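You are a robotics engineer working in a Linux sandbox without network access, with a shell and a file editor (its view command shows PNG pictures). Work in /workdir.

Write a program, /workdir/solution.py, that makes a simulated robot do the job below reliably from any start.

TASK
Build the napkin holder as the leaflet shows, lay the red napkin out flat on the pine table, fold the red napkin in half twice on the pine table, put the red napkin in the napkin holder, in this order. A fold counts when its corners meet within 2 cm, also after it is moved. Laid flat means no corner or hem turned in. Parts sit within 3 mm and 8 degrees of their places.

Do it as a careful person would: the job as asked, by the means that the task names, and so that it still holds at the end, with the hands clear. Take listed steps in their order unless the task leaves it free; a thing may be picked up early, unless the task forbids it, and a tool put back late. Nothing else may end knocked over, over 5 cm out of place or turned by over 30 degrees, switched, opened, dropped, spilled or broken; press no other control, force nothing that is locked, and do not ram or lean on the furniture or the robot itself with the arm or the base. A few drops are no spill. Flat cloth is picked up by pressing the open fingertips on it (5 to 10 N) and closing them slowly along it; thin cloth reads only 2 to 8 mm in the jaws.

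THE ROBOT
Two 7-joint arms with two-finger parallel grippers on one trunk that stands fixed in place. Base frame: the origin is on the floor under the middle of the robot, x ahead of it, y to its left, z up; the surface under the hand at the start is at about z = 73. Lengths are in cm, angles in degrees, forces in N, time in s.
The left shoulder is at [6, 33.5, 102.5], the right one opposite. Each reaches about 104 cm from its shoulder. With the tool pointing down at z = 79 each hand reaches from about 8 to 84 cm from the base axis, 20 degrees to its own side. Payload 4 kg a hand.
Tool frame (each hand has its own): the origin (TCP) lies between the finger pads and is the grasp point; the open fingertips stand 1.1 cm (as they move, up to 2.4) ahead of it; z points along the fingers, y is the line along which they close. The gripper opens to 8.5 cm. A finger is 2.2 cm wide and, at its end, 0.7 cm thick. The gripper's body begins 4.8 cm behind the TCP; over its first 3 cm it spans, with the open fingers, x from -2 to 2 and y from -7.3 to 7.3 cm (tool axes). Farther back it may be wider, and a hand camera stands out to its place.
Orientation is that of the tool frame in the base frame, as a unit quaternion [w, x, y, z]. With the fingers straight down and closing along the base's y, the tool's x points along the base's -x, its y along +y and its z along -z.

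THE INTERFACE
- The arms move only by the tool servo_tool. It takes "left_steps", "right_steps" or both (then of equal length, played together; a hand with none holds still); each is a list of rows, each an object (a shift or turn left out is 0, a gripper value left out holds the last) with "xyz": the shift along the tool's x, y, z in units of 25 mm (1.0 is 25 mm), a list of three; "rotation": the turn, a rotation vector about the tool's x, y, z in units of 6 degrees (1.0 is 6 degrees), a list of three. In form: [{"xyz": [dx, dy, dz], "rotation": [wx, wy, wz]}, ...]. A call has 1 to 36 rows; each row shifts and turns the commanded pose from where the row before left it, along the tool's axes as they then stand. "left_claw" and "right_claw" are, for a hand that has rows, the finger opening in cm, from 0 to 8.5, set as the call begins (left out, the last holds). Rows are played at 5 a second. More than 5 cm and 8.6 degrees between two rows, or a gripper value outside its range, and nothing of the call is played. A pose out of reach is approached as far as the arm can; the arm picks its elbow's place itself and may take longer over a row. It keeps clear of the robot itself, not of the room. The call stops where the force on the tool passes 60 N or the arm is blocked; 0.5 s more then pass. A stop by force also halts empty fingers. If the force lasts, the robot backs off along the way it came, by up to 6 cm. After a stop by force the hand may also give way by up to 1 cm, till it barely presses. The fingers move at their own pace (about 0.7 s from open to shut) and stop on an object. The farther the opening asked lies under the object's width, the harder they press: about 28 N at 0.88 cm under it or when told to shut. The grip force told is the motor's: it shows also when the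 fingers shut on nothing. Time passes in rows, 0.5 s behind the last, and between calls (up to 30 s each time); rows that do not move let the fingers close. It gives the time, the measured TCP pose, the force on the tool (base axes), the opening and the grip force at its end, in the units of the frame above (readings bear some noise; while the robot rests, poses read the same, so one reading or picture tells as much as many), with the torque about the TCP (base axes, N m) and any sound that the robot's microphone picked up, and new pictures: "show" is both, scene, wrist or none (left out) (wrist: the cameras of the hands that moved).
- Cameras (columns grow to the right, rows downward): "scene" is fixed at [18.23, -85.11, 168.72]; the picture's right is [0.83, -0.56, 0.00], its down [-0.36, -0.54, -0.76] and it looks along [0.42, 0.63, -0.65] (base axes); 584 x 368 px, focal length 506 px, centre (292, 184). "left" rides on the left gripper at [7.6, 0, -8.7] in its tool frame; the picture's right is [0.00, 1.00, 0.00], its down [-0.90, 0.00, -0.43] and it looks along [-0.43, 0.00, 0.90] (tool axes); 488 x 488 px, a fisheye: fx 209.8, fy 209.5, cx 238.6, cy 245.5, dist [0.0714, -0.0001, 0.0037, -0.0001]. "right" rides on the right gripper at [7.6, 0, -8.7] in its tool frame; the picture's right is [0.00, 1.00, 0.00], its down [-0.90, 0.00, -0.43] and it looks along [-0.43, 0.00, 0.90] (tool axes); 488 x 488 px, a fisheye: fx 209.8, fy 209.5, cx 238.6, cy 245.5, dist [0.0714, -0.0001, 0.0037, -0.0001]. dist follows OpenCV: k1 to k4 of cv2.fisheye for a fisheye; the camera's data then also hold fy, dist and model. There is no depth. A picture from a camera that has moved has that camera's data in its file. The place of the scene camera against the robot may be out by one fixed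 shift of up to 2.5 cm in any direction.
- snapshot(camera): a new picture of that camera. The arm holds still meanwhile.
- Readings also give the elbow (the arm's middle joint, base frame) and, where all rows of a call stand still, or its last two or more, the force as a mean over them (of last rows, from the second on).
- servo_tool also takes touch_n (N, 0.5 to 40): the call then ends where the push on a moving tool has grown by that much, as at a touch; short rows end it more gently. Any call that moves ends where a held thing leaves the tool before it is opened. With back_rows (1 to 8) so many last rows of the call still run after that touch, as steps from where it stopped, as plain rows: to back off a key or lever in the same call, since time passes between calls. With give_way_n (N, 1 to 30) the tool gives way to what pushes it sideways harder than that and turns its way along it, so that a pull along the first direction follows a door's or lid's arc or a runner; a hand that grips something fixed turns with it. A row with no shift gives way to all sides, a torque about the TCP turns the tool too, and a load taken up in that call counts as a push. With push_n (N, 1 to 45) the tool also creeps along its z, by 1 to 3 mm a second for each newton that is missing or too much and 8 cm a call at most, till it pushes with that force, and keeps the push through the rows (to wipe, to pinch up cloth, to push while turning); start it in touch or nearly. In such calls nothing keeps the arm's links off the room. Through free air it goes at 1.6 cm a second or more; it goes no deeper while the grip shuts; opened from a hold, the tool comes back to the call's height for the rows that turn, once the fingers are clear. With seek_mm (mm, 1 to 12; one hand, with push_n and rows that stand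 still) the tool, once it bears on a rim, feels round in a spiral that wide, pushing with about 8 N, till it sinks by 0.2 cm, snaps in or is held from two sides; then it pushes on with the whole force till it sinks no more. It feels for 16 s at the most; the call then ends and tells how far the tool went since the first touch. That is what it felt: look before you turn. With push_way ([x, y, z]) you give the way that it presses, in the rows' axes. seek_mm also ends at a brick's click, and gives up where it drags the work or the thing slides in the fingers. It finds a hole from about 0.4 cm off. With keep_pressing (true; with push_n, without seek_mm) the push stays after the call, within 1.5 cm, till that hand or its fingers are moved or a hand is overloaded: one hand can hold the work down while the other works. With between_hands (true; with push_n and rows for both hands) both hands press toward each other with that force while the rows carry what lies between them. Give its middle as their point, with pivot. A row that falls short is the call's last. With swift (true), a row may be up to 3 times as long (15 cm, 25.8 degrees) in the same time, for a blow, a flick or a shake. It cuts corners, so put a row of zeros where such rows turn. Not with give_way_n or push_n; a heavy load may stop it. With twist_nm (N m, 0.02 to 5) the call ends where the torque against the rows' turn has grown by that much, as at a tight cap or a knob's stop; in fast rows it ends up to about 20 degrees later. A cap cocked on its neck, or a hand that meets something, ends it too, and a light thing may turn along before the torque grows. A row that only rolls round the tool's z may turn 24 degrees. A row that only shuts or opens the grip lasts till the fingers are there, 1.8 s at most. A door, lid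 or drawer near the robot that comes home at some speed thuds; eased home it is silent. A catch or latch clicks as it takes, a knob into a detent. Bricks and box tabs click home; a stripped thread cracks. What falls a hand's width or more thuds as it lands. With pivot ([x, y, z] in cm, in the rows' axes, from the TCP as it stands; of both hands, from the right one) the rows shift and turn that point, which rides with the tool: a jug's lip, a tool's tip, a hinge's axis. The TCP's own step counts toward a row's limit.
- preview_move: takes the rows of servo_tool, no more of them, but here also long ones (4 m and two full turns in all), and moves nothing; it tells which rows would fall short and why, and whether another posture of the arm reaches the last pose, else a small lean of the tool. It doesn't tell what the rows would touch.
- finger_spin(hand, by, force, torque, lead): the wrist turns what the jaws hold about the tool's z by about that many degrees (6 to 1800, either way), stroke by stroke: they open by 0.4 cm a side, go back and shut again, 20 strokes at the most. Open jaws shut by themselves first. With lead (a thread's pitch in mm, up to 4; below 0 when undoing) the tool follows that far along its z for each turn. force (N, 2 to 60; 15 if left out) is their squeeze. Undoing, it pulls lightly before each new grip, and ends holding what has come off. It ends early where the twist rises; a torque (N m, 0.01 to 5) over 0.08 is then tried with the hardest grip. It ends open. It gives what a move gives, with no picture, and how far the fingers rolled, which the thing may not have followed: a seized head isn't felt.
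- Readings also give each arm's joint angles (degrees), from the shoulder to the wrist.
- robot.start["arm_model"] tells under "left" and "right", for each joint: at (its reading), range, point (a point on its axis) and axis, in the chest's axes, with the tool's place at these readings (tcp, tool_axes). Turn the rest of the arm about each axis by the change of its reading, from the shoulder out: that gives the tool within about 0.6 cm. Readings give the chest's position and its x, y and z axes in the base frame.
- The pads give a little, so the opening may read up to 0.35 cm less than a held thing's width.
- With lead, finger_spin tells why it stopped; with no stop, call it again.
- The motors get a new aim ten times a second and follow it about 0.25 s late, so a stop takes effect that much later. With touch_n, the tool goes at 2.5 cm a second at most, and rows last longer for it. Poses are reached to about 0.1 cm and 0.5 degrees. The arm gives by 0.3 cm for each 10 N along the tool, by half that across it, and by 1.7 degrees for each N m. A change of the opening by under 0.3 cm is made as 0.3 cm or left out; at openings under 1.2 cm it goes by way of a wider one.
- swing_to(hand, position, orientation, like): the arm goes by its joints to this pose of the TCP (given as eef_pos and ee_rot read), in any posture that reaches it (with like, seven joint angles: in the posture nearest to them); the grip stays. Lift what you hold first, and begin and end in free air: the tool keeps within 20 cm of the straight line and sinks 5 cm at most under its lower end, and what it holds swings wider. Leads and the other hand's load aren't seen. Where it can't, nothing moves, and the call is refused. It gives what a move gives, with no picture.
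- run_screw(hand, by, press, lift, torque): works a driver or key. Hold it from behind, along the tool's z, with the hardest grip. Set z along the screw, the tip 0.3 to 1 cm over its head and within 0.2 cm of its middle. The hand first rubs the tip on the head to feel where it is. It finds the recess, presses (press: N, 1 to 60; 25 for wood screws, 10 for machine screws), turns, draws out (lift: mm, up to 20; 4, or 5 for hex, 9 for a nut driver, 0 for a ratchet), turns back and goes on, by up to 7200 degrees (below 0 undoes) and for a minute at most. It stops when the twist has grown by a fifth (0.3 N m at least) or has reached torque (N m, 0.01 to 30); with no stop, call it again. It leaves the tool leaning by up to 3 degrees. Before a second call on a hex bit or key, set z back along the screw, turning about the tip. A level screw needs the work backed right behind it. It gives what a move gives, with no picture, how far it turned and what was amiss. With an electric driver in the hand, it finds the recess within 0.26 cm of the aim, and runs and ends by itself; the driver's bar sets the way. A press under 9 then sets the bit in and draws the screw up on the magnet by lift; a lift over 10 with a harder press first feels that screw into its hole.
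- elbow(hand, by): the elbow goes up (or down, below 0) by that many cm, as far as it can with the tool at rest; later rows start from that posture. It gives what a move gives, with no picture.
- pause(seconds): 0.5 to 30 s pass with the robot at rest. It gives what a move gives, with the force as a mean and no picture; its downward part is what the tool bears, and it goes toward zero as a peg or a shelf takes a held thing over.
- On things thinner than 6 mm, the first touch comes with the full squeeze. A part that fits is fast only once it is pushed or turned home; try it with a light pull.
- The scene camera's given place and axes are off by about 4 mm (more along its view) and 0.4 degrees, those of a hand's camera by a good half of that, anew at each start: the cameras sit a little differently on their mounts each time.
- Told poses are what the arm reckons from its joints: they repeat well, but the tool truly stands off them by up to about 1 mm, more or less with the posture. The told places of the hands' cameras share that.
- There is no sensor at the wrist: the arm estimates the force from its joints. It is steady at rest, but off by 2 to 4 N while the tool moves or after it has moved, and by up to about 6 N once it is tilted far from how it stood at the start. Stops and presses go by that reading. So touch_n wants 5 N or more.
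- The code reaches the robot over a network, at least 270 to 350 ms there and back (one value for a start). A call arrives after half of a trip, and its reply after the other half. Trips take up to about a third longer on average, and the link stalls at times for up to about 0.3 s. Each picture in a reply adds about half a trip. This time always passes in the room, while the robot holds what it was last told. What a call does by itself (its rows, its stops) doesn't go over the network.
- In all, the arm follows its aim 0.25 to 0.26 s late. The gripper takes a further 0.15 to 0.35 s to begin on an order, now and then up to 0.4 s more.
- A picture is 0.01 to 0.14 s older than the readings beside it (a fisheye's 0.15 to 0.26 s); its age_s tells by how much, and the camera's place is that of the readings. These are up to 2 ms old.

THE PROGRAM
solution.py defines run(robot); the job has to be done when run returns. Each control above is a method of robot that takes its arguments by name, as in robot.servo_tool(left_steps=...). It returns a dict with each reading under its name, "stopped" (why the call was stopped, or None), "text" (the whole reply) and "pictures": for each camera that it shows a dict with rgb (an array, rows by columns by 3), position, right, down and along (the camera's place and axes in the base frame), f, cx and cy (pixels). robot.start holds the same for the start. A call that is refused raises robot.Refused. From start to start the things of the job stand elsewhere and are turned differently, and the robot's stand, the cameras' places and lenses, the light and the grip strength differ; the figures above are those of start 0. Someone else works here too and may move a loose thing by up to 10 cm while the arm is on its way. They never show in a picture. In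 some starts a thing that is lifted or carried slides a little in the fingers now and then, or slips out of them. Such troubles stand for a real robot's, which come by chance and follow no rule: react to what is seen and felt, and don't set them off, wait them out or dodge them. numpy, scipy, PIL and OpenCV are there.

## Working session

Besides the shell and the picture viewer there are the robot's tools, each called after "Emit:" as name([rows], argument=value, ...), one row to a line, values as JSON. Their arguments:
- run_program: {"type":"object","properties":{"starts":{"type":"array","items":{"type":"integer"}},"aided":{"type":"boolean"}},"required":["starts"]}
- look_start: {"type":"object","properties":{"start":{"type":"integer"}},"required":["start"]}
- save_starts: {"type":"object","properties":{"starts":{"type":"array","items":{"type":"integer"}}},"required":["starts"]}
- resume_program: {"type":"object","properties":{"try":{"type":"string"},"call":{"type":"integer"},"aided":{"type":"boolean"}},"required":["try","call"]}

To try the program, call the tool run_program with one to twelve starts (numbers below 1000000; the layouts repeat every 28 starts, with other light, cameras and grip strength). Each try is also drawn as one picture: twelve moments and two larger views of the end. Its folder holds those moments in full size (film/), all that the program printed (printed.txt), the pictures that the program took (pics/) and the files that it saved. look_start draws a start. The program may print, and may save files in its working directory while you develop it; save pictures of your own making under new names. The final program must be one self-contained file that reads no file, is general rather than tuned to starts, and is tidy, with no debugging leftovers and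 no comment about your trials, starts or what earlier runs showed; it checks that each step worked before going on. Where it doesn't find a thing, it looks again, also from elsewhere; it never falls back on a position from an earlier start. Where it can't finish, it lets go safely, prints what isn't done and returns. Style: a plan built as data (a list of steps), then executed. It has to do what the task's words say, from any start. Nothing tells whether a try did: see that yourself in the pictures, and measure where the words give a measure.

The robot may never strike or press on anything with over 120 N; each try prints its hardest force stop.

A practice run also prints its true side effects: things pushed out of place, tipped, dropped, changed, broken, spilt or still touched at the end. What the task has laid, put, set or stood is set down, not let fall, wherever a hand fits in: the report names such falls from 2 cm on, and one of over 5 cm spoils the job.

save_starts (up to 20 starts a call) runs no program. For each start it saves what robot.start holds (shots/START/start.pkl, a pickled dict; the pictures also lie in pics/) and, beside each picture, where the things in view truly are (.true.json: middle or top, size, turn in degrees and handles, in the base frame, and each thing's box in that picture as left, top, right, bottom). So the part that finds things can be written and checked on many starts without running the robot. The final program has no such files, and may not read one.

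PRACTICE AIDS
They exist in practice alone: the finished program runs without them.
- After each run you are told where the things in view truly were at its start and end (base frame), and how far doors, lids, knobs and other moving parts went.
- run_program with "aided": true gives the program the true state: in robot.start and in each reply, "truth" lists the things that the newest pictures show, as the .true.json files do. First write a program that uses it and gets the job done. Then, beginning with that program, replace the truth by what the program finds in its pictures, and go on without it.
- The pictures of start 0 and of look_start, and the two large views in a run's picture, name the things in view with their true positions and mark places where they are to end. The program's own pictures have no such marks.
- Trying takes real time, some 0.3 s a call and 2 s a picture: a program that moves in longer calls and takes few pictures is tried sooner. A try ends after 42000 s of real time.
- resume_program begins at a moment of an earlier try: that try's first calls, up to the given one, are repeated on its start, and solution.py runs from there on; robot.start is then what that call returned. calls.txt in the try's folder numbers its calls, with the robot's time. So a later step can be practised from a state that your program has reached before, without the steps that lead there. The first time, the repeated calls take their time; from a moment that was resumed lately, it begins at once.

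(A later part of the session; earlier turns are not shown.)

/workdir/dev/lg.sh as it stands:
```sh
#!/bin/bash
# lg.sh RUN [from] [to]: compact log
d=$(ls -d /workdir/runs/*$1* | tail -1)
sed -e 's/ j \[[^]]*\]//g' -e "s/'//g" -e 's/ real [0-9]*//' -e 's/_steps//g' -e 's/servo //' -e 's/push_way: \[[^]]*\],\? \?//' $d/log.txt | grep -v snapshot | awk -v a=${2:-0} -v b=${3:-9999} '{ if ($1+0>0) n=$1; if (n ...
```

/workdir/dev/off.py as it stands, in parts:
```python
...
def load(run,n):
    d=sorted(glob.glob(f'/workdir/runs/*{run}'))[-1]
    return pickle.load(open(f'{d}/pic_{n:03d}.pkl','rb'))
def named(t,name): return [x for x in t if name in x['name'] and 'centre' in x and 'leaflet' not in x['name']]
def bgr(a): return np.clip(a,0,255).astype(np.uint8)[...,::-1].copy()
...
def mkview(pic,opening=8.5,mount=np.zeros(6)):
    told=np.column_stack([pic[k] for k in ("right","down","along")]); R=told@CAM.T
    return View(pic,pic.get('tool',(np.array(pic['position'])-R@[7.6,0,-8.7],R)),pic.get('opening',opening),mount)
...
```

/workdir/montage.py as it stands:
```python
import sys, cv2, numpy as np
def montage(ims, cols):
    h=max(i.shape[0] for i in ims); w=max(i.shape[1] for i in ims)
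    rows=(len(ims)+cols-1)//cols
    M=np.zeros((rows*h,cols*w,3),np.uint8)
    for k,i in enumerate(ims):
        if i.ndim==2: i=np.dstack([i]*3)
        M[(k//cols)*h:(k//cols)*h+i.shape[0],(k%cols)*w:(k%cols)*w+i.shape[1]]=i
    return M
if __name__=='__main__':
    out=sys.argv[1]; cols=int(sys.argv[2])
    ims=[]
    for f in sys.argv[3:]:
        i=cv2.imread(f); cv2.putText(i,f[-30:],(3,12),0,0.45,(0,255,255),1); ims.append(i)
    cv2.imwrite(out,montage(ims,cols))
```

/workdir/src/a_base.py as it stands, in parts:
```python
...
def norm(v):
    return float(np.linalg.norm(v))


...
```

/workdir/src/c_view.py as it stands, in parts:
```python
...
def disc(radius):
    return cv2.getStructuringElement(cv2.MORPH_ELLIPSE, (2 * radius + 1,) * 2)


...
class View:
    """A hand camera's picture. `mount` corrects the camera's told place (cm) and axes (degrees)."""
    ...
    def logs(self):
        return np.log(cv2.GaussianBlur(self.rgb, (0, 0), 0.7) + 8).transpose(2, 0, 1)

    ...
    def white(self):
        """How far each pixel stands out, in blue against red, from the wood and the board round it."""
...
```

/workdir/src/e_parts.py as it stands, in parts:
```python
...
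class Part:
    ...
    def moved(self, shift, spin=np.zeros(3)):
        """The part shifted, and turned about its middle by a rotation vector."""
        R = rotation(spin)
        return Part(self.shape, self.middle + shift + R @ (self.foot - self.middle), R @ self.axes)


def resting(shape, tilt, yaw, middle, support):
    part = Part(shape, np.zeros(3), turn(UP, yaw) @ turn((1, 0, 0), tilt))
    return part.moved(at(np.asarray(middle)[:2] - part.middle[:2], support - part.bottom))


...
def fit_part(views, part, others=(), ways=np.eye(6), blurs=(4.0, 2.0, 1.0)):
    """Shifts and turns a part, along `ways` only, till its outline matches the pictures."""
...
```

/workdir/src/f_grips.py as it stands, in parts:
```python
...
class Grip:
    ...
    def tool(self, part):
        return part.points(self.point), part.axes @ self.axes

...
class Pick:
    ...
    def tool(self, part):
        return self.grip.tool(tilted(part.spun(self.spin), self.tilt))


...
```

```bash
cd /workdir; for s in 0 8 10; do echo == $s; dev/lg.sh 021_start$s | grep '>>' | grep -v 'level rise' | cut -c1-130 | head -42; done
```

```text
== 0
   >> find holder 0.82
   >> survey [0.0, 0.1, -0.0] y0 t0/0 m0.89 [0.0, 0.1, -0.0] y0 t0/0 m0.87 [-0.1, 0.2, 0.0] y0 t0/0 m0.85 [0.1, 0.0, 0.0] y0 t0/0 
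   >> back lean 40 3.1 180 0 0 -3
   >> close [0.1, -0.0, 0.0] y1 t0/0 m0.74
   >> survey [0.0, 0.1, 0.0] y0 t0/0 m0.89 [-0.1, 0.2, 0.0] y0 t0/0 m0.86 [0.0, 0.1, -0.0] y0 t0/0 m0.86 [0.1, 0.0, 0.0] y0 t0/0 m
   >> back lean 40 3.1 180 0 0 -3
   >> close [-1.5, -10.5, -0.8] y63 t0/0 m0.41
   >> survey [0.1, 0.0, 0.0] y0 t0/0 m0.89 [0.0, 0.1, 0.0] y0 t0/0 m0.87 [-0.0, 0.1, 0.0] y0 t0/0 m0.87 [0.1, 0.0, 0.0] y0 t0/0 m0
   >> close [1.0, -8.4, -2.3] y-4 t97/0 m0.50
   >> survey [0.1, 0.0, -0.0] y0 t0/0 m0.88 [0.1, 0.1, 0.0] y0 t0/0 m0.87 [-0.1, 0.1, 0.0] y0 t0/0 m0.85 [0.1, 0.0, 0.0] y0 t0/0 m
   >> back lean 40 3.1 0 0 0 -3
   >> close [-35.3, 23.3, -4.3] y-50 t97/0 m0.00
   >> survey [0.0, 0.0, 0.0] y0 t0/0 m0.88 [0.0, 0.1, 0.0] y0 t0/0 m0.86 [-0.1, 0.1, 0.0] y0 t0/0 m0.86 [0.1, 0.0, 0.0] y0 t0/0 m0
   >> back lean 40 3.1 180 0 0 -3
   >> close [1.2, -11.6, -1.5] y-89 t97/0 m0.39
   >> survey [0.1, 0.1, 0.0] y0 t0/0 m0.90 [0.1, 0.1, 0.0] y0 t0/0 m0.87 [-0.0, 0.2, 0.0] y0 t0/0 m0.87 [0.1, 0.1, 0.0] y0 t0/0 m0
== 8
   >> find holder 0.96
   >> survey [-0.0, 0.0, 0.0] y0 t0/0 m0.88 [0.1, 0.0, -0.0] y0 t0/0 m0.88 [0.0, -0.0, 0.0] y0 t0/0 m0.86 [0.0, -0.0, 0.0] y0 t0/0
   >> back lean 30 3.1 180 0 0 -1
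   >> close [0.0, 0.1, 0.0] y1 t0/0 m0.77
   >> holder [ 0.23 -0.06  0.18] 0.91
   >> inserted [0.02 0.03 0.04] None
   >> stands back [0.13 0.1  0.  ] 0.72 4 0.74
   >> left lean 0 3.1 0 0 0 0
   >> close [0.1, -0.1, 0.0] y1 t0/0 m0.78
   >> holder [-0.07  0.04  0.03] 0.99
   >> inserted [-0.05  0.02 -0.02] None
   >> stands left [-0.02  0.21  0.  ] 0.48 5 0.49
   >> close [-0.1, -0.1, 0.0] y0 t97/97 m0.87
   >> right lean 0 3.1 180 0 0 0
   >> close [0.1, 0.3, -0.0] y1 t0/0 m0.46
   >> survey [-0.1, 0.0, 0.0] y0 t0/0 m0.89 [0.0, 0.0, 0.0] y0 t0/0 m0.89 [-0.0, 0.0, 0.0] y0 t0/0 m0.88 [0.0, -0.0, 0.0] y0 t0/0 
   >> right lean 10 3.1 180 0 0 0
   >> close [-6.0, -59.0, -0.8] y42 t0/0 m0.23
   >> survey [-0.0, 0.1, 0.0] y0 t0/0 m0.89 [0.1, 0.0, 0.0] y0 t0/0 m0.87 [-0.0, 0.0, -0.0] y0 t0/0 m0.84 [0.0, 0.0, 0.0] y0 t0/0 
   >> close [-7.0, 1.4, -1.5] y-59 t97/0 m0.59
   >> close [-6.9, 0.6, -1.5] y-58 t97/0 m0.59
   >> survey [-0.1, 0.0, 0.0] y0 t0/0 m0.88 [0.0, 0.0, 0.0] y0 t0/0 m0.88 [-0.0, 0.0, 0.0] y0 t0/0 m0.86 [-0.0, -0.0, 0.0] y0 t0/0
   >> right lean 10 3.1 180 0 0 0
   >> close [-6.1, -59.3, -0.8] y43 t0/0 m0.39
   >> survey [0.1, 0.0, -0.0] y0 t0/0 m0.88 [0.0, 0.0, 0.0] y0 t0/0 m0.88 [-0.0, 0.0, 0.0] y0 t0/0 m0.88 [0.0, -0.0, 0.0] y0 t0/0 
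   >> close [-7.0, 1.5, -1.5] y-59 t97/0 m0.59
   >> close [-6.9, 0.9, -2.3] y-57 t97/0 m0.59
   >> survey [-0.1, 0.0, -0.0] y0 t0/0 m0.89 [0.1, 0.0, 0.0] y0 t0/0 m0.88 [-0.0, 0.0, -0.0] y0 t0/0 m0.87 [0.0, -0.0, 0.0] y0 t0/
   >> close [5.4, 1.1, -0.8] y-47 t0/0 m0.46
   >> survey [-0.1, 0.0, -0.0] y0 t0/0 m0.89 [0.0, -0.0, 0.0] y0 t0/0 m0.87 [0.0, 0.0, 0.0] y0 t0/0 m0.87 [0.0, -0.1, 0.0] y0 t0/0
   >> close [-7.0, 1.3, -1.5] y-60 t97/0 m0.62
   >> close [-7.0, 0.9, -2.3] y-58 t97/0 m0.60
   >> survey [0.1, 0.0, 0.0] y0 t0/0 m0.88 [-0.1, 0.0, 0.0] y0 t0/0 m0.88 [-0.0, -0.0, 0.0] y0 t0/0 m0.87 [0.0, -0.0, 0.0] y0 t0/0
   >> close [-7.1, 1.5, -1.5] y-59 t97/0 m0.62
== 10
   >> find holder 0.97
   >> survey [0.0, 0.0, 0.0] y0 t0/0 m0.87 [-0.0, 0.1, 0.0] y0 t0/0 m0.81 [0.0, -0.0, 0.0] y0 t0/0 m0.74 [0.0, 0.0, -0.0] y0 t104/
   >> back lean 40 3.1 0 0 0 -2
   >> close [0.1, 0.0, 0.0] y0 t0/0 m0.65
   >> survey [0.1, -0.0, 0.0] y0 t0/0 m0.88 [-0.1, 0.1, 0.0] y0 t0/0 m0.83 [0.0, -0.0, 0.0] y0 t0/0 m0.74 [-0.0, 0.0, -0.0] y0 t10
   >> back lean 40 3.1 180 0 0 -2
   >> close [-37.1, 28.9, 0.3] y-79 t0/97 m0.07
   >> survey [0.1, -0.0, -0.0] y0 t0/0 m0.88 [-0.1, 0.1, 0.0] y0 t0/0 m0.83 [0.0, -0.0, 0.0] y0 t0/0 m0.74 [0.0, 0.1, -0.0] y0 t10
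   >> back lean 40 3.1 0 -3 0 -2
   >> close [0.2, 0.1, 0.0] y0 t0/0 m0.67
   >> back lean 40 3.1 0 -3 0 -2
   >> close [0.2, 0.1, 0.0] y0 t0/0 m0.66
   >> holder [-0.02  0.02 -0.04] 0.98
   >> inserted [ 0.01 -0.06 -0.01] None
   >> stands back [0.18 0.04 0.  ] 0.54 4 0.55
   >> left lean 20 2.1 180 0 0 0
   >> close [0.2, 0.1, 0.0] y0 t0/0 m0.63
   >> holder [ 0.02 -0.01  0.03] 0.99
   >> inserted [ 0.04  0.02 -0.  ] None
   >> stands left [0.12 0.19 0.  ] 0.59 6 0.62
   >> close [0.2, -0.0, 0.0] y1 t97/97 m0.83
   >> right lean 0 3.1 180 0 0 0
   >> close [-1.3, 0.9, -0.0] y1 t0/0 m0.50
   >> holder [-0.02 -0.01  0.05] 0.98
   >> inserted [0.17 0.12 0.61] None
   >> holder [ 0.05 -0.04 -0.06] 0.98
   >> inserted [0.1  0.12 0.56] None
   >> holder [-0.01 -0.03  0.02] 0.99
   >> inserted [0.07 0.16 0.63] None
   >> holder [ 0.01  0.01 -0.03] 0.97
   >> inserted [0.16 0.1  0.44] None
   >> survey [-0.0, 0.0, 0.0] y0 t0/0 m0.87 [-0.1, 0.1, 0.0] y0 t0/0 m0.83 [0.0, -0.0, 0.0] y0 t0/0 m0.75 [0.0, 0.1, -0.0] y0 t104
   >> right lean 0 3.1 180 0 0 0
   >> close [-38.2, -4.5, -1.6] y-48 t0/0 m0.12
   >> survey [0.0, -0.0, 0.0] y0 t0/0 m0.88 [-0.1, 0.1, 0.0] y0 t0/0 m0.83 [0.0, -0.0, 0.0] y0 t0/0 m0.75 [0.0, 0.1, -0.0] y0 t104
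   >> close [-7.8, 1.6, -1.5] y53 t97/0 m0.49
   >> survey [0.0, 0.0, 0.0] y0 t0/0 m0.88 [-0.0, 0.1, 0.0] y0 t0/0 m0.83 [0.1, -0.0, 0.0] y0 t0/0 m0.75 [0.0, 0.0, -0.0] y0 t104/
   >> survey [-0.0, -0.0, 0.0] y0 t0/0 m0.86 [-0.0, -0.1, 0.0] y0 t0/0 m0.79 [0.0, -0.0, 0.0] y0 t0/0 m0.77 [-17.2, -28.4, -1.6] y
   >> right lean 0 3.1 0 0 0 0
   >> close [-17.5, -27.7, -3.1] y20 t97/0 m0.09
   >> survey [0.0, -0.0, -0.0] y0 t0/0 m0.88 [-0.1, 0.1, 0.0] y0 t0/0 m0.83 [0.0, -0.0, 0.0] y0 t0/0 m0.75 [0.0, 0.0, -0.0] y0 t10
   >> close [-8.7, 4.4, 0.8] y-81 t0/0 m0.25
```

```bash
cd /workdir; W=200 dev/lg.sh 021_start0 12 26; for s in 8 10; do grep -n -B4 'close \[0.1, 0.3, -0.0\] y1\|close \[-1.3, 0.9' runs/021_start$s/log.txt | grep snap | cut -c1-30; done;  grep 'survey' runs/021_start8/log.txt | sed -n 2,3p;  grep 'survey' runs/021_start0/log.txt | sed -n 1,2p
```

```text
12 {right: 5, right_claw: 8.5} t 26.1  | r [48.15, -20.21, 91.46] w 8.53 g 0.1 F [-0.3, 0.0, -2.2]
   >> survey [0.0, 0.1, -0.0] y0 t0/0 m0.89 [0.0, 0.1, -0.0] y0 t0/0 m0.87 [-0.1, 0.2, 0.0] y0 t0/0 m0.85 [0.1, 0.0, 0.0] y0 t0/0 m0.79 [0.0, 0.1, 0.0] y-0 t0/0 m0.75 [0.2, 0.1, 0.0] y1 t0/0 m0.72 [0.
   >> back lean 40 3.1 180 0 0 -3
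14 {right: 21, right_claw: 8.5} t 46.2  | r [62.12, -19.84, 85.51] w 8.53 g 0.1 F [-1.3, 1.1, -0.8]
16 {right: 2, right_claw: 8.5} t 48.1  | r [68.2, -22.64, 85.5] w 8.53 g 0.1 F [-0.6, 0.6, -0.6]
   >> close [0.1, -0.0, 0.0] y1 t0/0 m0.74
18 {right: 5, right_claw: 3.1} t 51.3  | r [70.06, -28.04, 81.78] w 3.08 g 0.0 F [0.7, 1.1, 0.2]
19 {right: 7, touch_n: 8} t 53.6  | r [70.03, -28.05, 78.19] w 3.08 g 0.1 F [0.4, 1.0, 0.8]
20 {right: 5, right_claw: 0.0} t 56.0  | r [70.02, -28.05, 78.21] w 0.6 g 26.3 F [0.4, 1.0, 1.0]
21 {right: 5} t 57.7  | r [69.96, -28.08, 84.24] w 0.6 g 27.0 F [-0.4, 0.6, -3.5]
22 {right: 35} t 65.8 stopped in row 35 (right hand): the held thing left the tool; the commanded pose is now th | r [76.29, -6.76, 84.22] w 0.0 g 22.6 F [-2.0, 0.6, -0.2]
23 {right: 4, right_claw: 1.8} t 67.8  | r [76.29, -6.76, 84.22] w 1.8 g 0.0 F [-2.1, 0.7, -0.2]
24 {right: 5} t 69.7  | r [76.08, -8.31, 91.15] w 1.8 g 0.1 F [-0.8, 1.2, -2.7]
25 {right: 15, right_claw: 8.5} t 73.5  | r [68.97, -26.83, 91.49] w 8.53 g 0.1 F [0.3, 1.4, -2.2]
95-79 snapshot {'camera': 'rig
97-81 snapshot {'camera': 'rig
133-109 snapshot {'camera': 'r
135-111 snapshot {'camera': 'r
   >> survey [-0.1, 0.0, 0.0] y0 t0/0 m0.89 [0.0, 0.0, 0.0] y0 t0/0 m0.89 [-0.0, 0.0, 0.0] y0 t0/0 m0.88 [0.0, -0.0, 0.0] y0 t0/0 m0.83 [-5.4, -59.9, 0.8] y52 t0/0 m0.53
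   >> survey [-0.0, 0.1, 0.0] y0 t0/0 m0.89 [0.1, 0.0, 0.0] y0 t0/0 m0.87 [-0.0, 0.0, -0.0] y0 t0/0 m0.84 [0.0, 0.0, 0.0] y0 t0/0 m0.83 [-7.3, 0.4, -1.5] y-58 t97/0 m0.53
   >> survey [0.0, 0.1, -0.0] y0 t0/0 m0.89 [0.0, 0.1, -0.0] y0 t0/0 m0.87 [-0.1, 0.2, 0.0] y0 t0/0 m0.85 [0.1, 0.0, 0.0] y0 t0/0 m0.79 [0.0, 0.1, 0.0] y-0 t0/0 m0.75 [0.2, 0.1, 0.0] y1 t0/0 m0.72 [0.1, -0.0, 0.0] y1 t0/0 m0.71
   >> survey [0.0, 0.1, 0.0] y0 t0/0 m0.89 [-0.1, 0.2, 0.0] y0 t0/0 m0.86 [0.0, 0.1, -0.0] y0 t0/0 m0.86 [0.1, 0.0, 0.0] y0 t0/0 m0.79 [0.2, 0.1, 0.0] y1 t0/0 m0.72 [0.1, -0.0, 0.0] y0 t0/0 m0.71 [-0.5, -11.2, -0.0] y58 t0/0 m0.54
```

```bash
cd /workdir; cat > dev/t_w.py <<'E'
exec(open('/workdir/dev/off.py').read())
ims=[];ws=[]
for run,n in (('021_start8',79),('021_start8',81),('021_start10',109),('021_start10',111),('021_start0',26)):
    pics,t=load(run,n); v=mkview(pics['right'])
    ims.append(bgr(v.rgb)[:330,44:444]); ws.append(cv2.cvtColor(np.uint8(v.white*255),cv2.COLOR_GRAY2BGR)[:330,44:444])
cv2.imwrite('v/a.png',montage(ims+ws,5))
E
python dev/t_w.py
```

```text
(no output)
```

View /workdir/v/a.png

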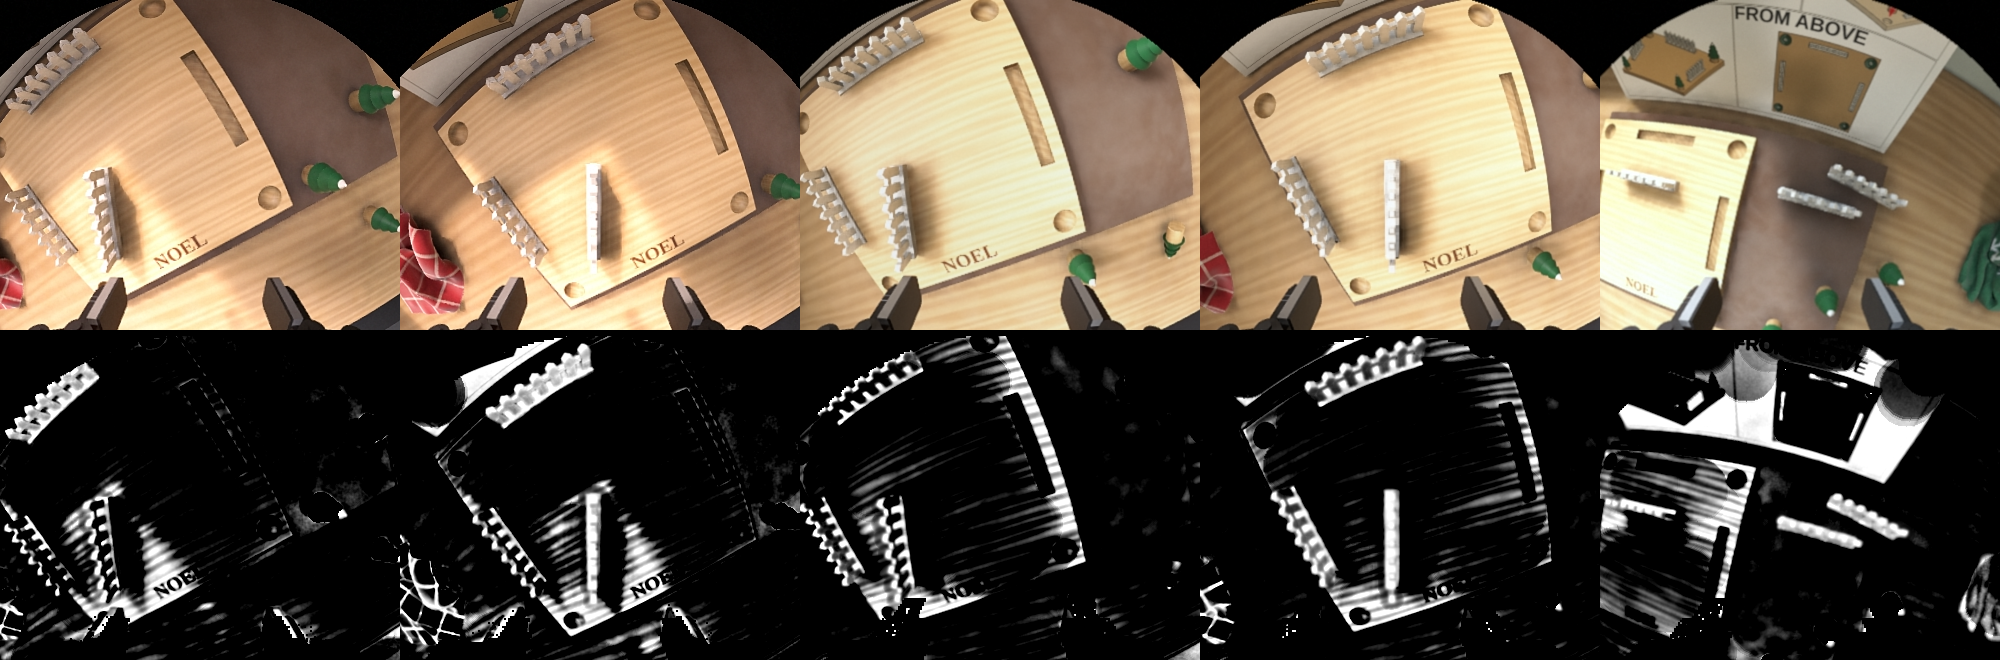

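```bash
cd /workdir; cat > dev/t_w.py <<'E'
exec(open('/workdir/dev/off.py').read())
ims=[];ws=[];w2=[]
def unclip(v):
    red,green,blue=v.logs
    rgb=cv2.GaussianBlur(v.rgb,(0,0),0.7)
    wood=(v.clear>0.5)&(rgb[...,0]<235)&(rgb[...,0]>120)&(red-blue>0.2)&(red-green<0.4)
    kr,kg=np.median((red-green)[wood]),np.median((green-blue)[wood])
    ramp=lambda c:np.clip((rgb[...,c]-238)/10,0,1)
    g=green+ramp(1)*(1-ramp(2))*np.maximum(blue+kg-green,0)
    r=red+ramp(0)*(1-ramp(2))*np.maximum(g+kr-red,0)
    print(round(kr,2),round(kg,2))
    return r,g,blue
for run,n in (('021_start8',79),('021_start8',81),('021_start10',109),('021_start10',111),('021_start0',26)):
    pics,t=load(run,n); v=mkview(pics['right'])
    r,g,b=unclip(v)
    G=lambda a:cv2.cvtColor(np.uint8(np.clip(a,0,1)*255),cv2.COLOR_GRAY2BGR)[:330,44:444]
    ws.append(G((v.logs[2]-v.logs[0]+0.8)/0.9)); w2.append(G((b-r+0.8)/0.9))
    if n==109: print(v.rgb[200,130:175:3].astype(int).tolist()); print(v.rgb[150,230:300:7].astype(int).tolist())
    if n==79: print(v.rgb[220,100:220:6].astype(int).tolist())
cv2.imwrite('v/a.png',montage(ws+w2,5))
E
python dev/t_w.py
```

```text
0.24 0.29
[[254, 208, 155], [252, 211, 154], [254, 225, 168], [255, 241, 193], [254, 241, 190], [254, 242, 193], [249, 232, 180], [255, 238, 227], [174, 140, 110], [167, 144, 130], [110, 84, 64], [108, 78, 53], [122, 89, 60], [169, 128, 88], [255, 215, 158], [252, 230, 171], [255, 253, 208], [255, 247, 201], [253, 230, 173], [253, 220, 167]]
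0.25 0.3
0.18 0.25
[[235, 226, 204], [236, 233, 226], [171, 149, 120], [158, 139, 116], [162, 141, 111], [150, 132, 107], [162, 154, 144], [111, 94, 75], [105, 83, 58], [117, 90, 60], [122, 94, 64], [133, 104, 72], [142, 111, 78], [152, 121, 84], [165, 133, 93]]
[[236, 226, 183], [239, 234, 194], [236, 226, 182], [237, 229, 184], [238, 235, 196], [236, 229, 185], [237, 227, 180], [218, 195, 151], [223, 187, 138], [197, 163, 116]]
0.2 0.28
0.16 0.27
```

View /workdir/v/a.png

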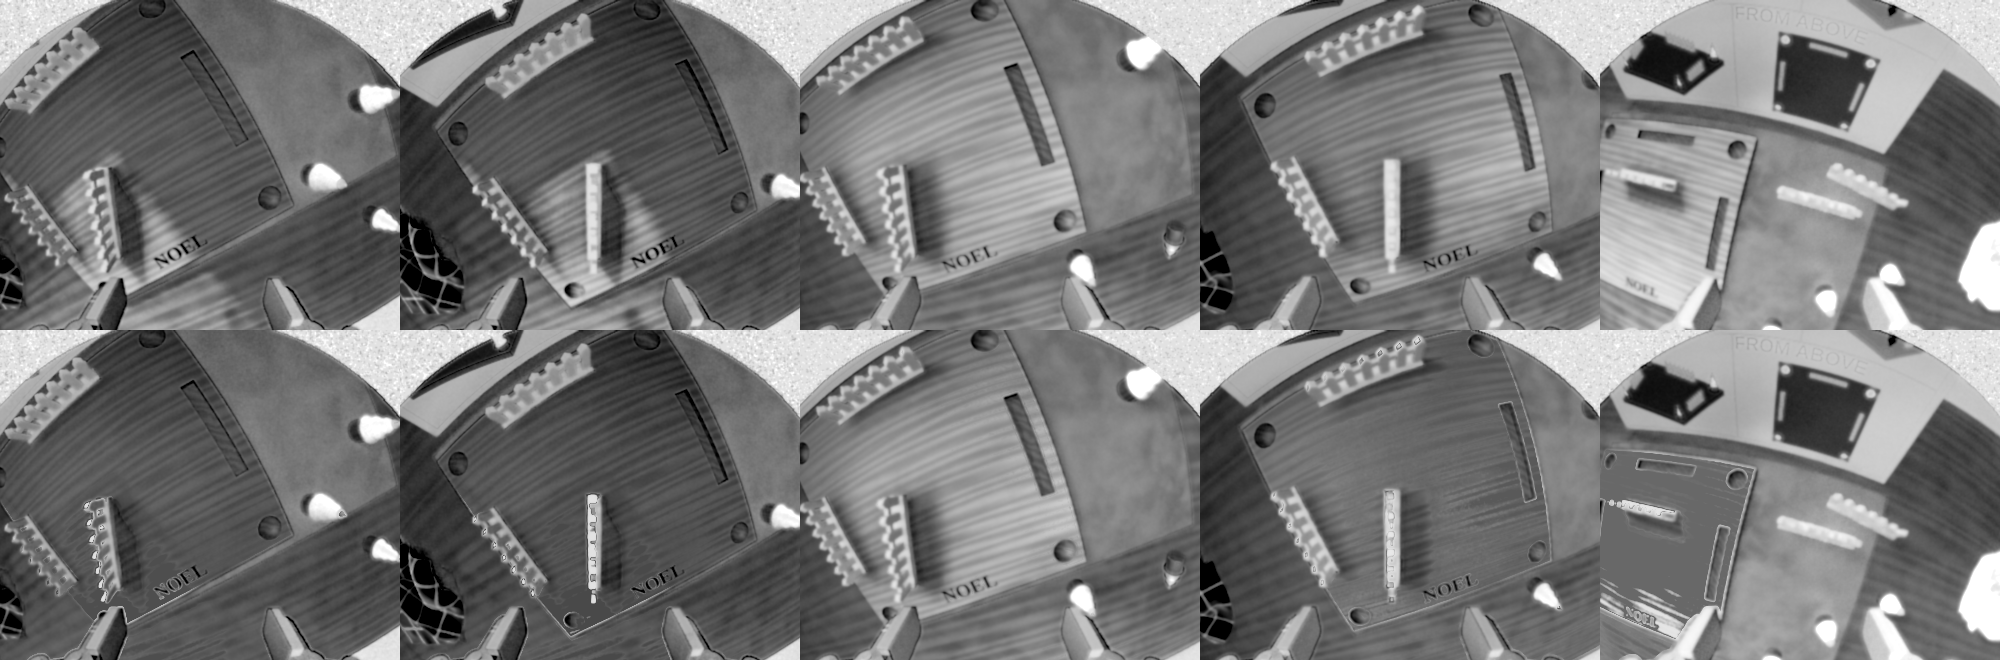

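```bash
cd /workdir; cat > dev/t_w2.py <<'E'
exec(open('/workdir/dev/off.py').read())
import re
old=View.white.func
def new(self,floor=0.14,pc=40):
    red, green, blue = self.logs
    seen = self.clear > 0.5
    full_red, full_green = (np.clip((c - max(np.percentile(c[seen], 99.5), 5.4) + 0.055) / 0.03, 0, 1) for c in (red, green))
    yellow = np.clip((green - blue - 0.04) / 0.05, 0, 1)
    wood = seen & (full_red == 0) & (red > np.median(red[seen])) & (red - blue > 0.2)
    green = green + full_green * yellow * np.maximum(blue + np.median((green - blue)[wood]) - green, 0)
    red = red + full_red * yellow * np.maximum(green + np.median((red - green)[wood]) - red, 0)
    tint = np.float32(blue - red + 0.15 * np.minimum(red, np.percentile(red[seen], pc)))
    usable = (cv2.dilate(self.green, disc(1)) < 0.6) & seen
    smooth = cv2.GaussianBlur(tint, (0, 0), 1.5)
    crest = cv2.dilate(np.where(usable, smooth, np.float32(-9)), disc(7))
    ground = np.where(usable, cv2.erode(crest, disc(7)), np.float32(9))
    ground = cv2.dilate(cv2.erode(ground, disc(30)), disc(30))
    return np.clip((tint - ground - 0.03) / np.clip(crest - ground - 0.05, floor, CAP), 0, 1) * usable
def truthpart(t):
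    return resting(FENCE,0,t['yaw'],t['centre'][:2],t['foot_top_z'][0])
cases=[]
for s in (0,2,3,7,8,9,10,13,19,26):
    L=open(f'runs/021_start{s}/log.txt').read().split('\n'); k=0
    for i,l in enumerate(L):
        if '>> stands' in l and not re.search('(back|front) (left|right)',l) or ('>> close' in l and 't0/0' in l and k<3):
            ns=[int(x.split()[0]) for x in L[max(i-5,0):i] if 'snapshot' in x][-2:]; cases.append((s,ns,'stands' in l)); k+= 'close' in l
cases+=[(8,(79,81),2),(10,(109,111),2),(0,(26,28),2)]
res={}
rng=np.random.default_rng(0)
for name,CAP,f in (('old',9,old),('new',9,new),('new cap.2',0.2,new),('new cap.14',0.14,new),('cap.1',0.1,lambda v:new(v,0.1))):
    out=[];ims=[]
    for s,ns,kind in cases:
        vs=[]
        for n in ns:
            pics,t=load(f'021_start{s}',n); v=mkview(pics['right']); v.white=f(v); vs.append(v)
        fs=[x for x in named(t,'fence') if x['tilt']<3]
        if not fs: continue
        aim=vs[-1].tool[0]+8*vs[-1].tool[1][:,2]
        if kind==2: fs=[x for x in fs if abs(x['foot_top_z'][0]-75.8)<0.1]
        b=min(fs,key=lambda x:norm(aim[:2]-x['centre'][:2])); P=truthpart(b)
        F=fit_part(vs,P.moved(np.array([0.3,0.3,0])),[truthpart(x) for x in named(t,'fence') if x is not b and x['tilt']<3],LEVEL_WAYS)
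        out.append((kind,F.match,norm(F.foot-P.foot)))
        if kind==2: ims+=[np.uint8(np.dstack([v.white*255]*3))[:330,44:444] for v in vs]
    o=np.array(out)
    print(name,*[f"| {np.round(np.percentile(o[o[:,0]==k,1],[0,25,50]),2)} err {np.round(np.percentile(o[o[:,0]==k,2],[50,100]),2)}" for k in (0,1,2)])
    res[name]=ims
cv2.imwrite('v/a.png',cv2.resize(montage(res['new']+res['new cap.14'],6),None,fx=0.7,fy=0.7))
E
time python dev/t_w2.py
```

```text
old | [0.3  0.67 0.72] err [0.22 9.58] | [0.   0.59 0.65] err [0.22 0.57] | [0.42 0.45 0.48] err [1.22 3.13]
numpy/_core/fromnumeric.py:3860: RuntimeWarning: Mean of empty slice.
  return _methods._mean(a, axis=axis, dtype=dtype,
numpy/_core/_methods.py:144: RuntimeWarning: invalid value encountered in divide
  ret = ret.dtype.type(ret / rcount)
/workdir/src/e_parts.py:92: RuntimeWarning: invalid value encountered in cast
  pixels = np.rint(((view.project(corners) - corner) * 3 + 1) * 16).astype(np.int32)
/workdir/src/e_parts.py:114: RuntimeWarning: invalid value encountered in cast
  self.view, self.corner = view, np.clip(pixels.min(0) - 14, 0, limit - 4).astype(int)
/workdir/src/e_parts.py:115: RuntimeWarning: invalid value encountered in cast
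  self.size = np.clip(pixels.max(0) + 14, self.corner + 4, limit).astype(int) - self.corner
Traceback (most recent call last):
  File "/workdir/dev/t_w2.py", line 41, in <module>
    F=fit_part(vs,P.moved(np.array([0.3,0.3,0])),[truthpart(x) for x in named(t,'fence') if x is not b and x['tilt']<3],LEVEL_WAYS)
  File "/workdir/src/e_parts.py", line 145, in fit_part
    now = misses(part)
  File "/workdir/src/e_parts.py", line 142, in misses
    return np.concatenate([window.misses(candidate, blur) for window in windows])
                           ~~~~~~~~~~~~~^^^^^^^^^^^^^^^^^
  File "/workdir/src/e_parts.py", line 126, in misses
    return cv2.GaussianBlur((self.draw(part) - self.seen) * self.weight, (0, 0), blur).ravel()
                             ~~~~~~~~~^^^^^^
  File "/workdir/src/e_parts.py", line 123, in draw
    return silhouette(self.view, part, self.corner, self.size)
  File "/workdir/src/e_parts.py", line 97, in silhouette
    return cv2.resize(canvas, size, interpolation=cv2.INTER_AREA).astype(np.float32) / 255
           ~~~~~~~~~~^^^^^^^^^^^^^^^^^^^^^^^^^^^^^^^^^^^^^^^^^^^^
cv2.error: OpenCV(4.12.0) /io/opencv/modules/imgproc/src/resize.cpp:4208: error: (-215:Assertion failed) !ssize.empty() in function 'resize'


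real	0m46.280s
user	0m43.981s
sys	0m2.392s
```

View /workdir/v/a.png

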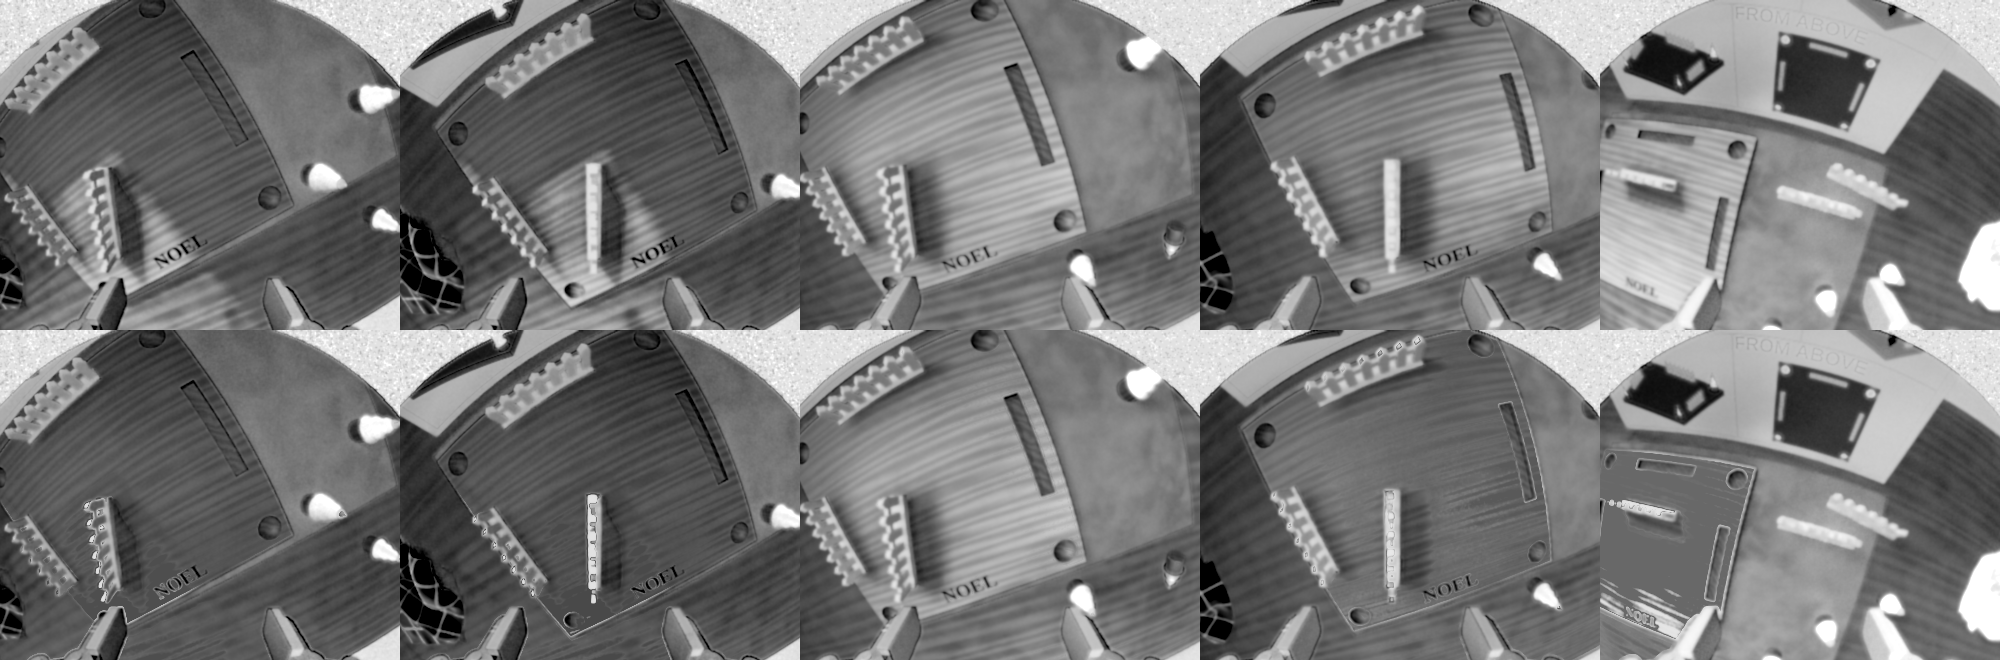

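```bash
cd /workdir; python - <<'E'
s=open('dev/t_w2.py').read()
s=s.replace("(red > np.median(red[seen])) & (red - blue > 0.2)","(red > 4.6) & (red - blue > 0.2)")
s=s.replace("np.median((green - blue)[wood])","np.median(np.r_[(green - blue)[wood],0.28])").replace("np.median((red - green)[wood])","np.median(np.r_[(red - green)[wood],0.2])")
s=s.replace("('old',9,old),","")
open('dev/t_w2.py','w').write(s)
E
time python dev/t_w2.py
```

```text
new | [0.47 0.67 0.75] err [0.17 1.22] | [0.   0.65 0.69] err [0.2  0.53] | [0.57 0.58 0.59] err [0.29 1.38]
new cap.2 | [0.53 0.74 0.8 ] err [0.17 1.17] | [0.   0.73 0.76] err [0.2  0.52] | [0.63 0.66 0.7 ] err [0.31 1.13]
new cap.14 | [0.6  0.76 0.81] err [0.18 1.05] | [0.   0.74 0.77] err [0.21 0.55] | [0.65 0.69 0.74] err [0.32 0.98]
cap.1 | [0.64 0.79 0.81] err [0.16 1.03] | [0.   0.74 0.77] err [0.21 0.53] | [0.66 0.7  0.74] err [0.33 0.91]
real	1m38.374s
user	1m33.884s
sys	0m4.862s
```

View /workdir/v/a.png

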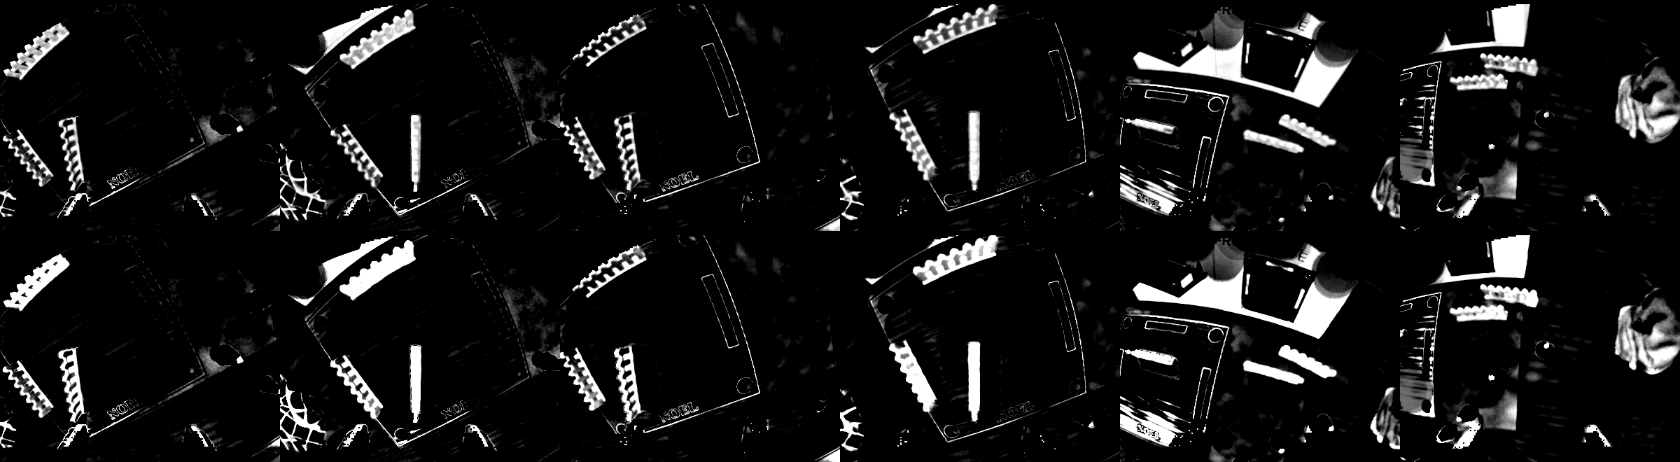

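```bash
cd /workdir; W=150 dev/lg.sh 021_start10 17 24; python - <<'E'
exec(open('/workdir/dev/off.py').read())
import os
for run in ('021_start8','021_start10'):
  last=None
  for f in sorted(glob.glob(f'runs/{run}/pic_*.pkl')):
    t=pickle.load(open(f,'rb'))[1]; h=named(t,'napkin holder')
    if h:
        c=np.array(h[0]['centre'])
        if last is None or norm(c-last)>0.5: print(run,f[-7:-4],c)
        last=c
E
W=150 dev/lg.sh 021_start10 38 46
```

```text
18 {right: 6, right_claw: 3.1} t 49.2  | r [62.12, -35.32, 81.89] w 3.17 g 0.1 F [0.3, -0.4, -0.6]
19 {right: 7, touch_n: 8} t 51.6  | r [62.12, -35.17, 78.13] w 3.17 g 0.1 F [0.3, -0.8, -0.1]
20 {right: 5, right_claw: 0.0} t 54.0  | r [62.11, -35.17, 78.12] w 0.61 g 34.5 F [0.3, -0.7, -0.1]
21 {right: 5} t 56.0 stopped in row 5 (right hand): the held thing left the tool; the commanded pose is now the | r [62.09, -35.18, 84.17] w 0.0 g 28.
22 {right: 4, right_claw: 3.1} t 58.2  | r [62.1, -35.19, 84.18] w 3.07 g 0.1 F [0.6, -1.8, -2.7]
23 {right: 5} t 60.9  | r [61.6, -36.66, 91.09] w 3.07 g 0.2 F [0.5, -1.7, -1.5]
24 {right: 13, right_claw: 8.5} t 64.3  | r [68.62, -27.72, 91.57] w 8.51 g 0.0 F [-0.6, -2.2, 0.1]
021_start8 003 [66.1 -6.8 75. ]
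021_start8 141 [63.6 -7.  75. ]
021_start8 170 [61.  -7.1 75. ]
021_start10 003 [70.2 -6.6 75. ]
38 {right: 5, right_claw: 8.5} t 100.5  | r [47.44, -21.84, 91.48] w 8.51 g 0.0 F [-0.3, 0.2, -1.4]
   >> survey [0.1, -0.0, -0.0] y0 t0/0 m0.88 [-0.1, 0.1, 0.0] y0 t0/0 m0.83 [0.0, -0.0, 0.0] y0 t0/0 m0.74 [0.0, 0.1, -0.0] y0 t104/104 m0.71 [0.1, -0
   >> back lean 40 3.1 0 -3 0 -2
40 {right: 14, right_claw: 8.5} t 116.6  | r [69.33, -36.62, 85.42] w 8.51 g 0.0 F [0.9, 0.1, -1.0]
42 {right: 3, right_claw: 8.5} t 119.0  | r [77.79, -37.49, 85.46] w 8.51 g 0.1 F [1.4, -1.0, -0.4]
   >> close [0.2, 0.1, 0.0] y0 t0/0 m0.67
   >> back lean 40 3.1 0 -3 0 -2
44 {right: 3, right_claw: 8.5} t 122.8  | r [69.71, -36.61, 85.41] w 8.51 g 0.2 F [0.2, -0.3, -0.1]
46 {right: 3, right_claw: 8.5} t 125.9  | r [77.92, -37.54, 85.71] w 8.51 g 0.1 F [-0.4, -2.0, -1.0]
   >> close [0.2, 0.1, 0.0] y0 t0/0 m0.66
```

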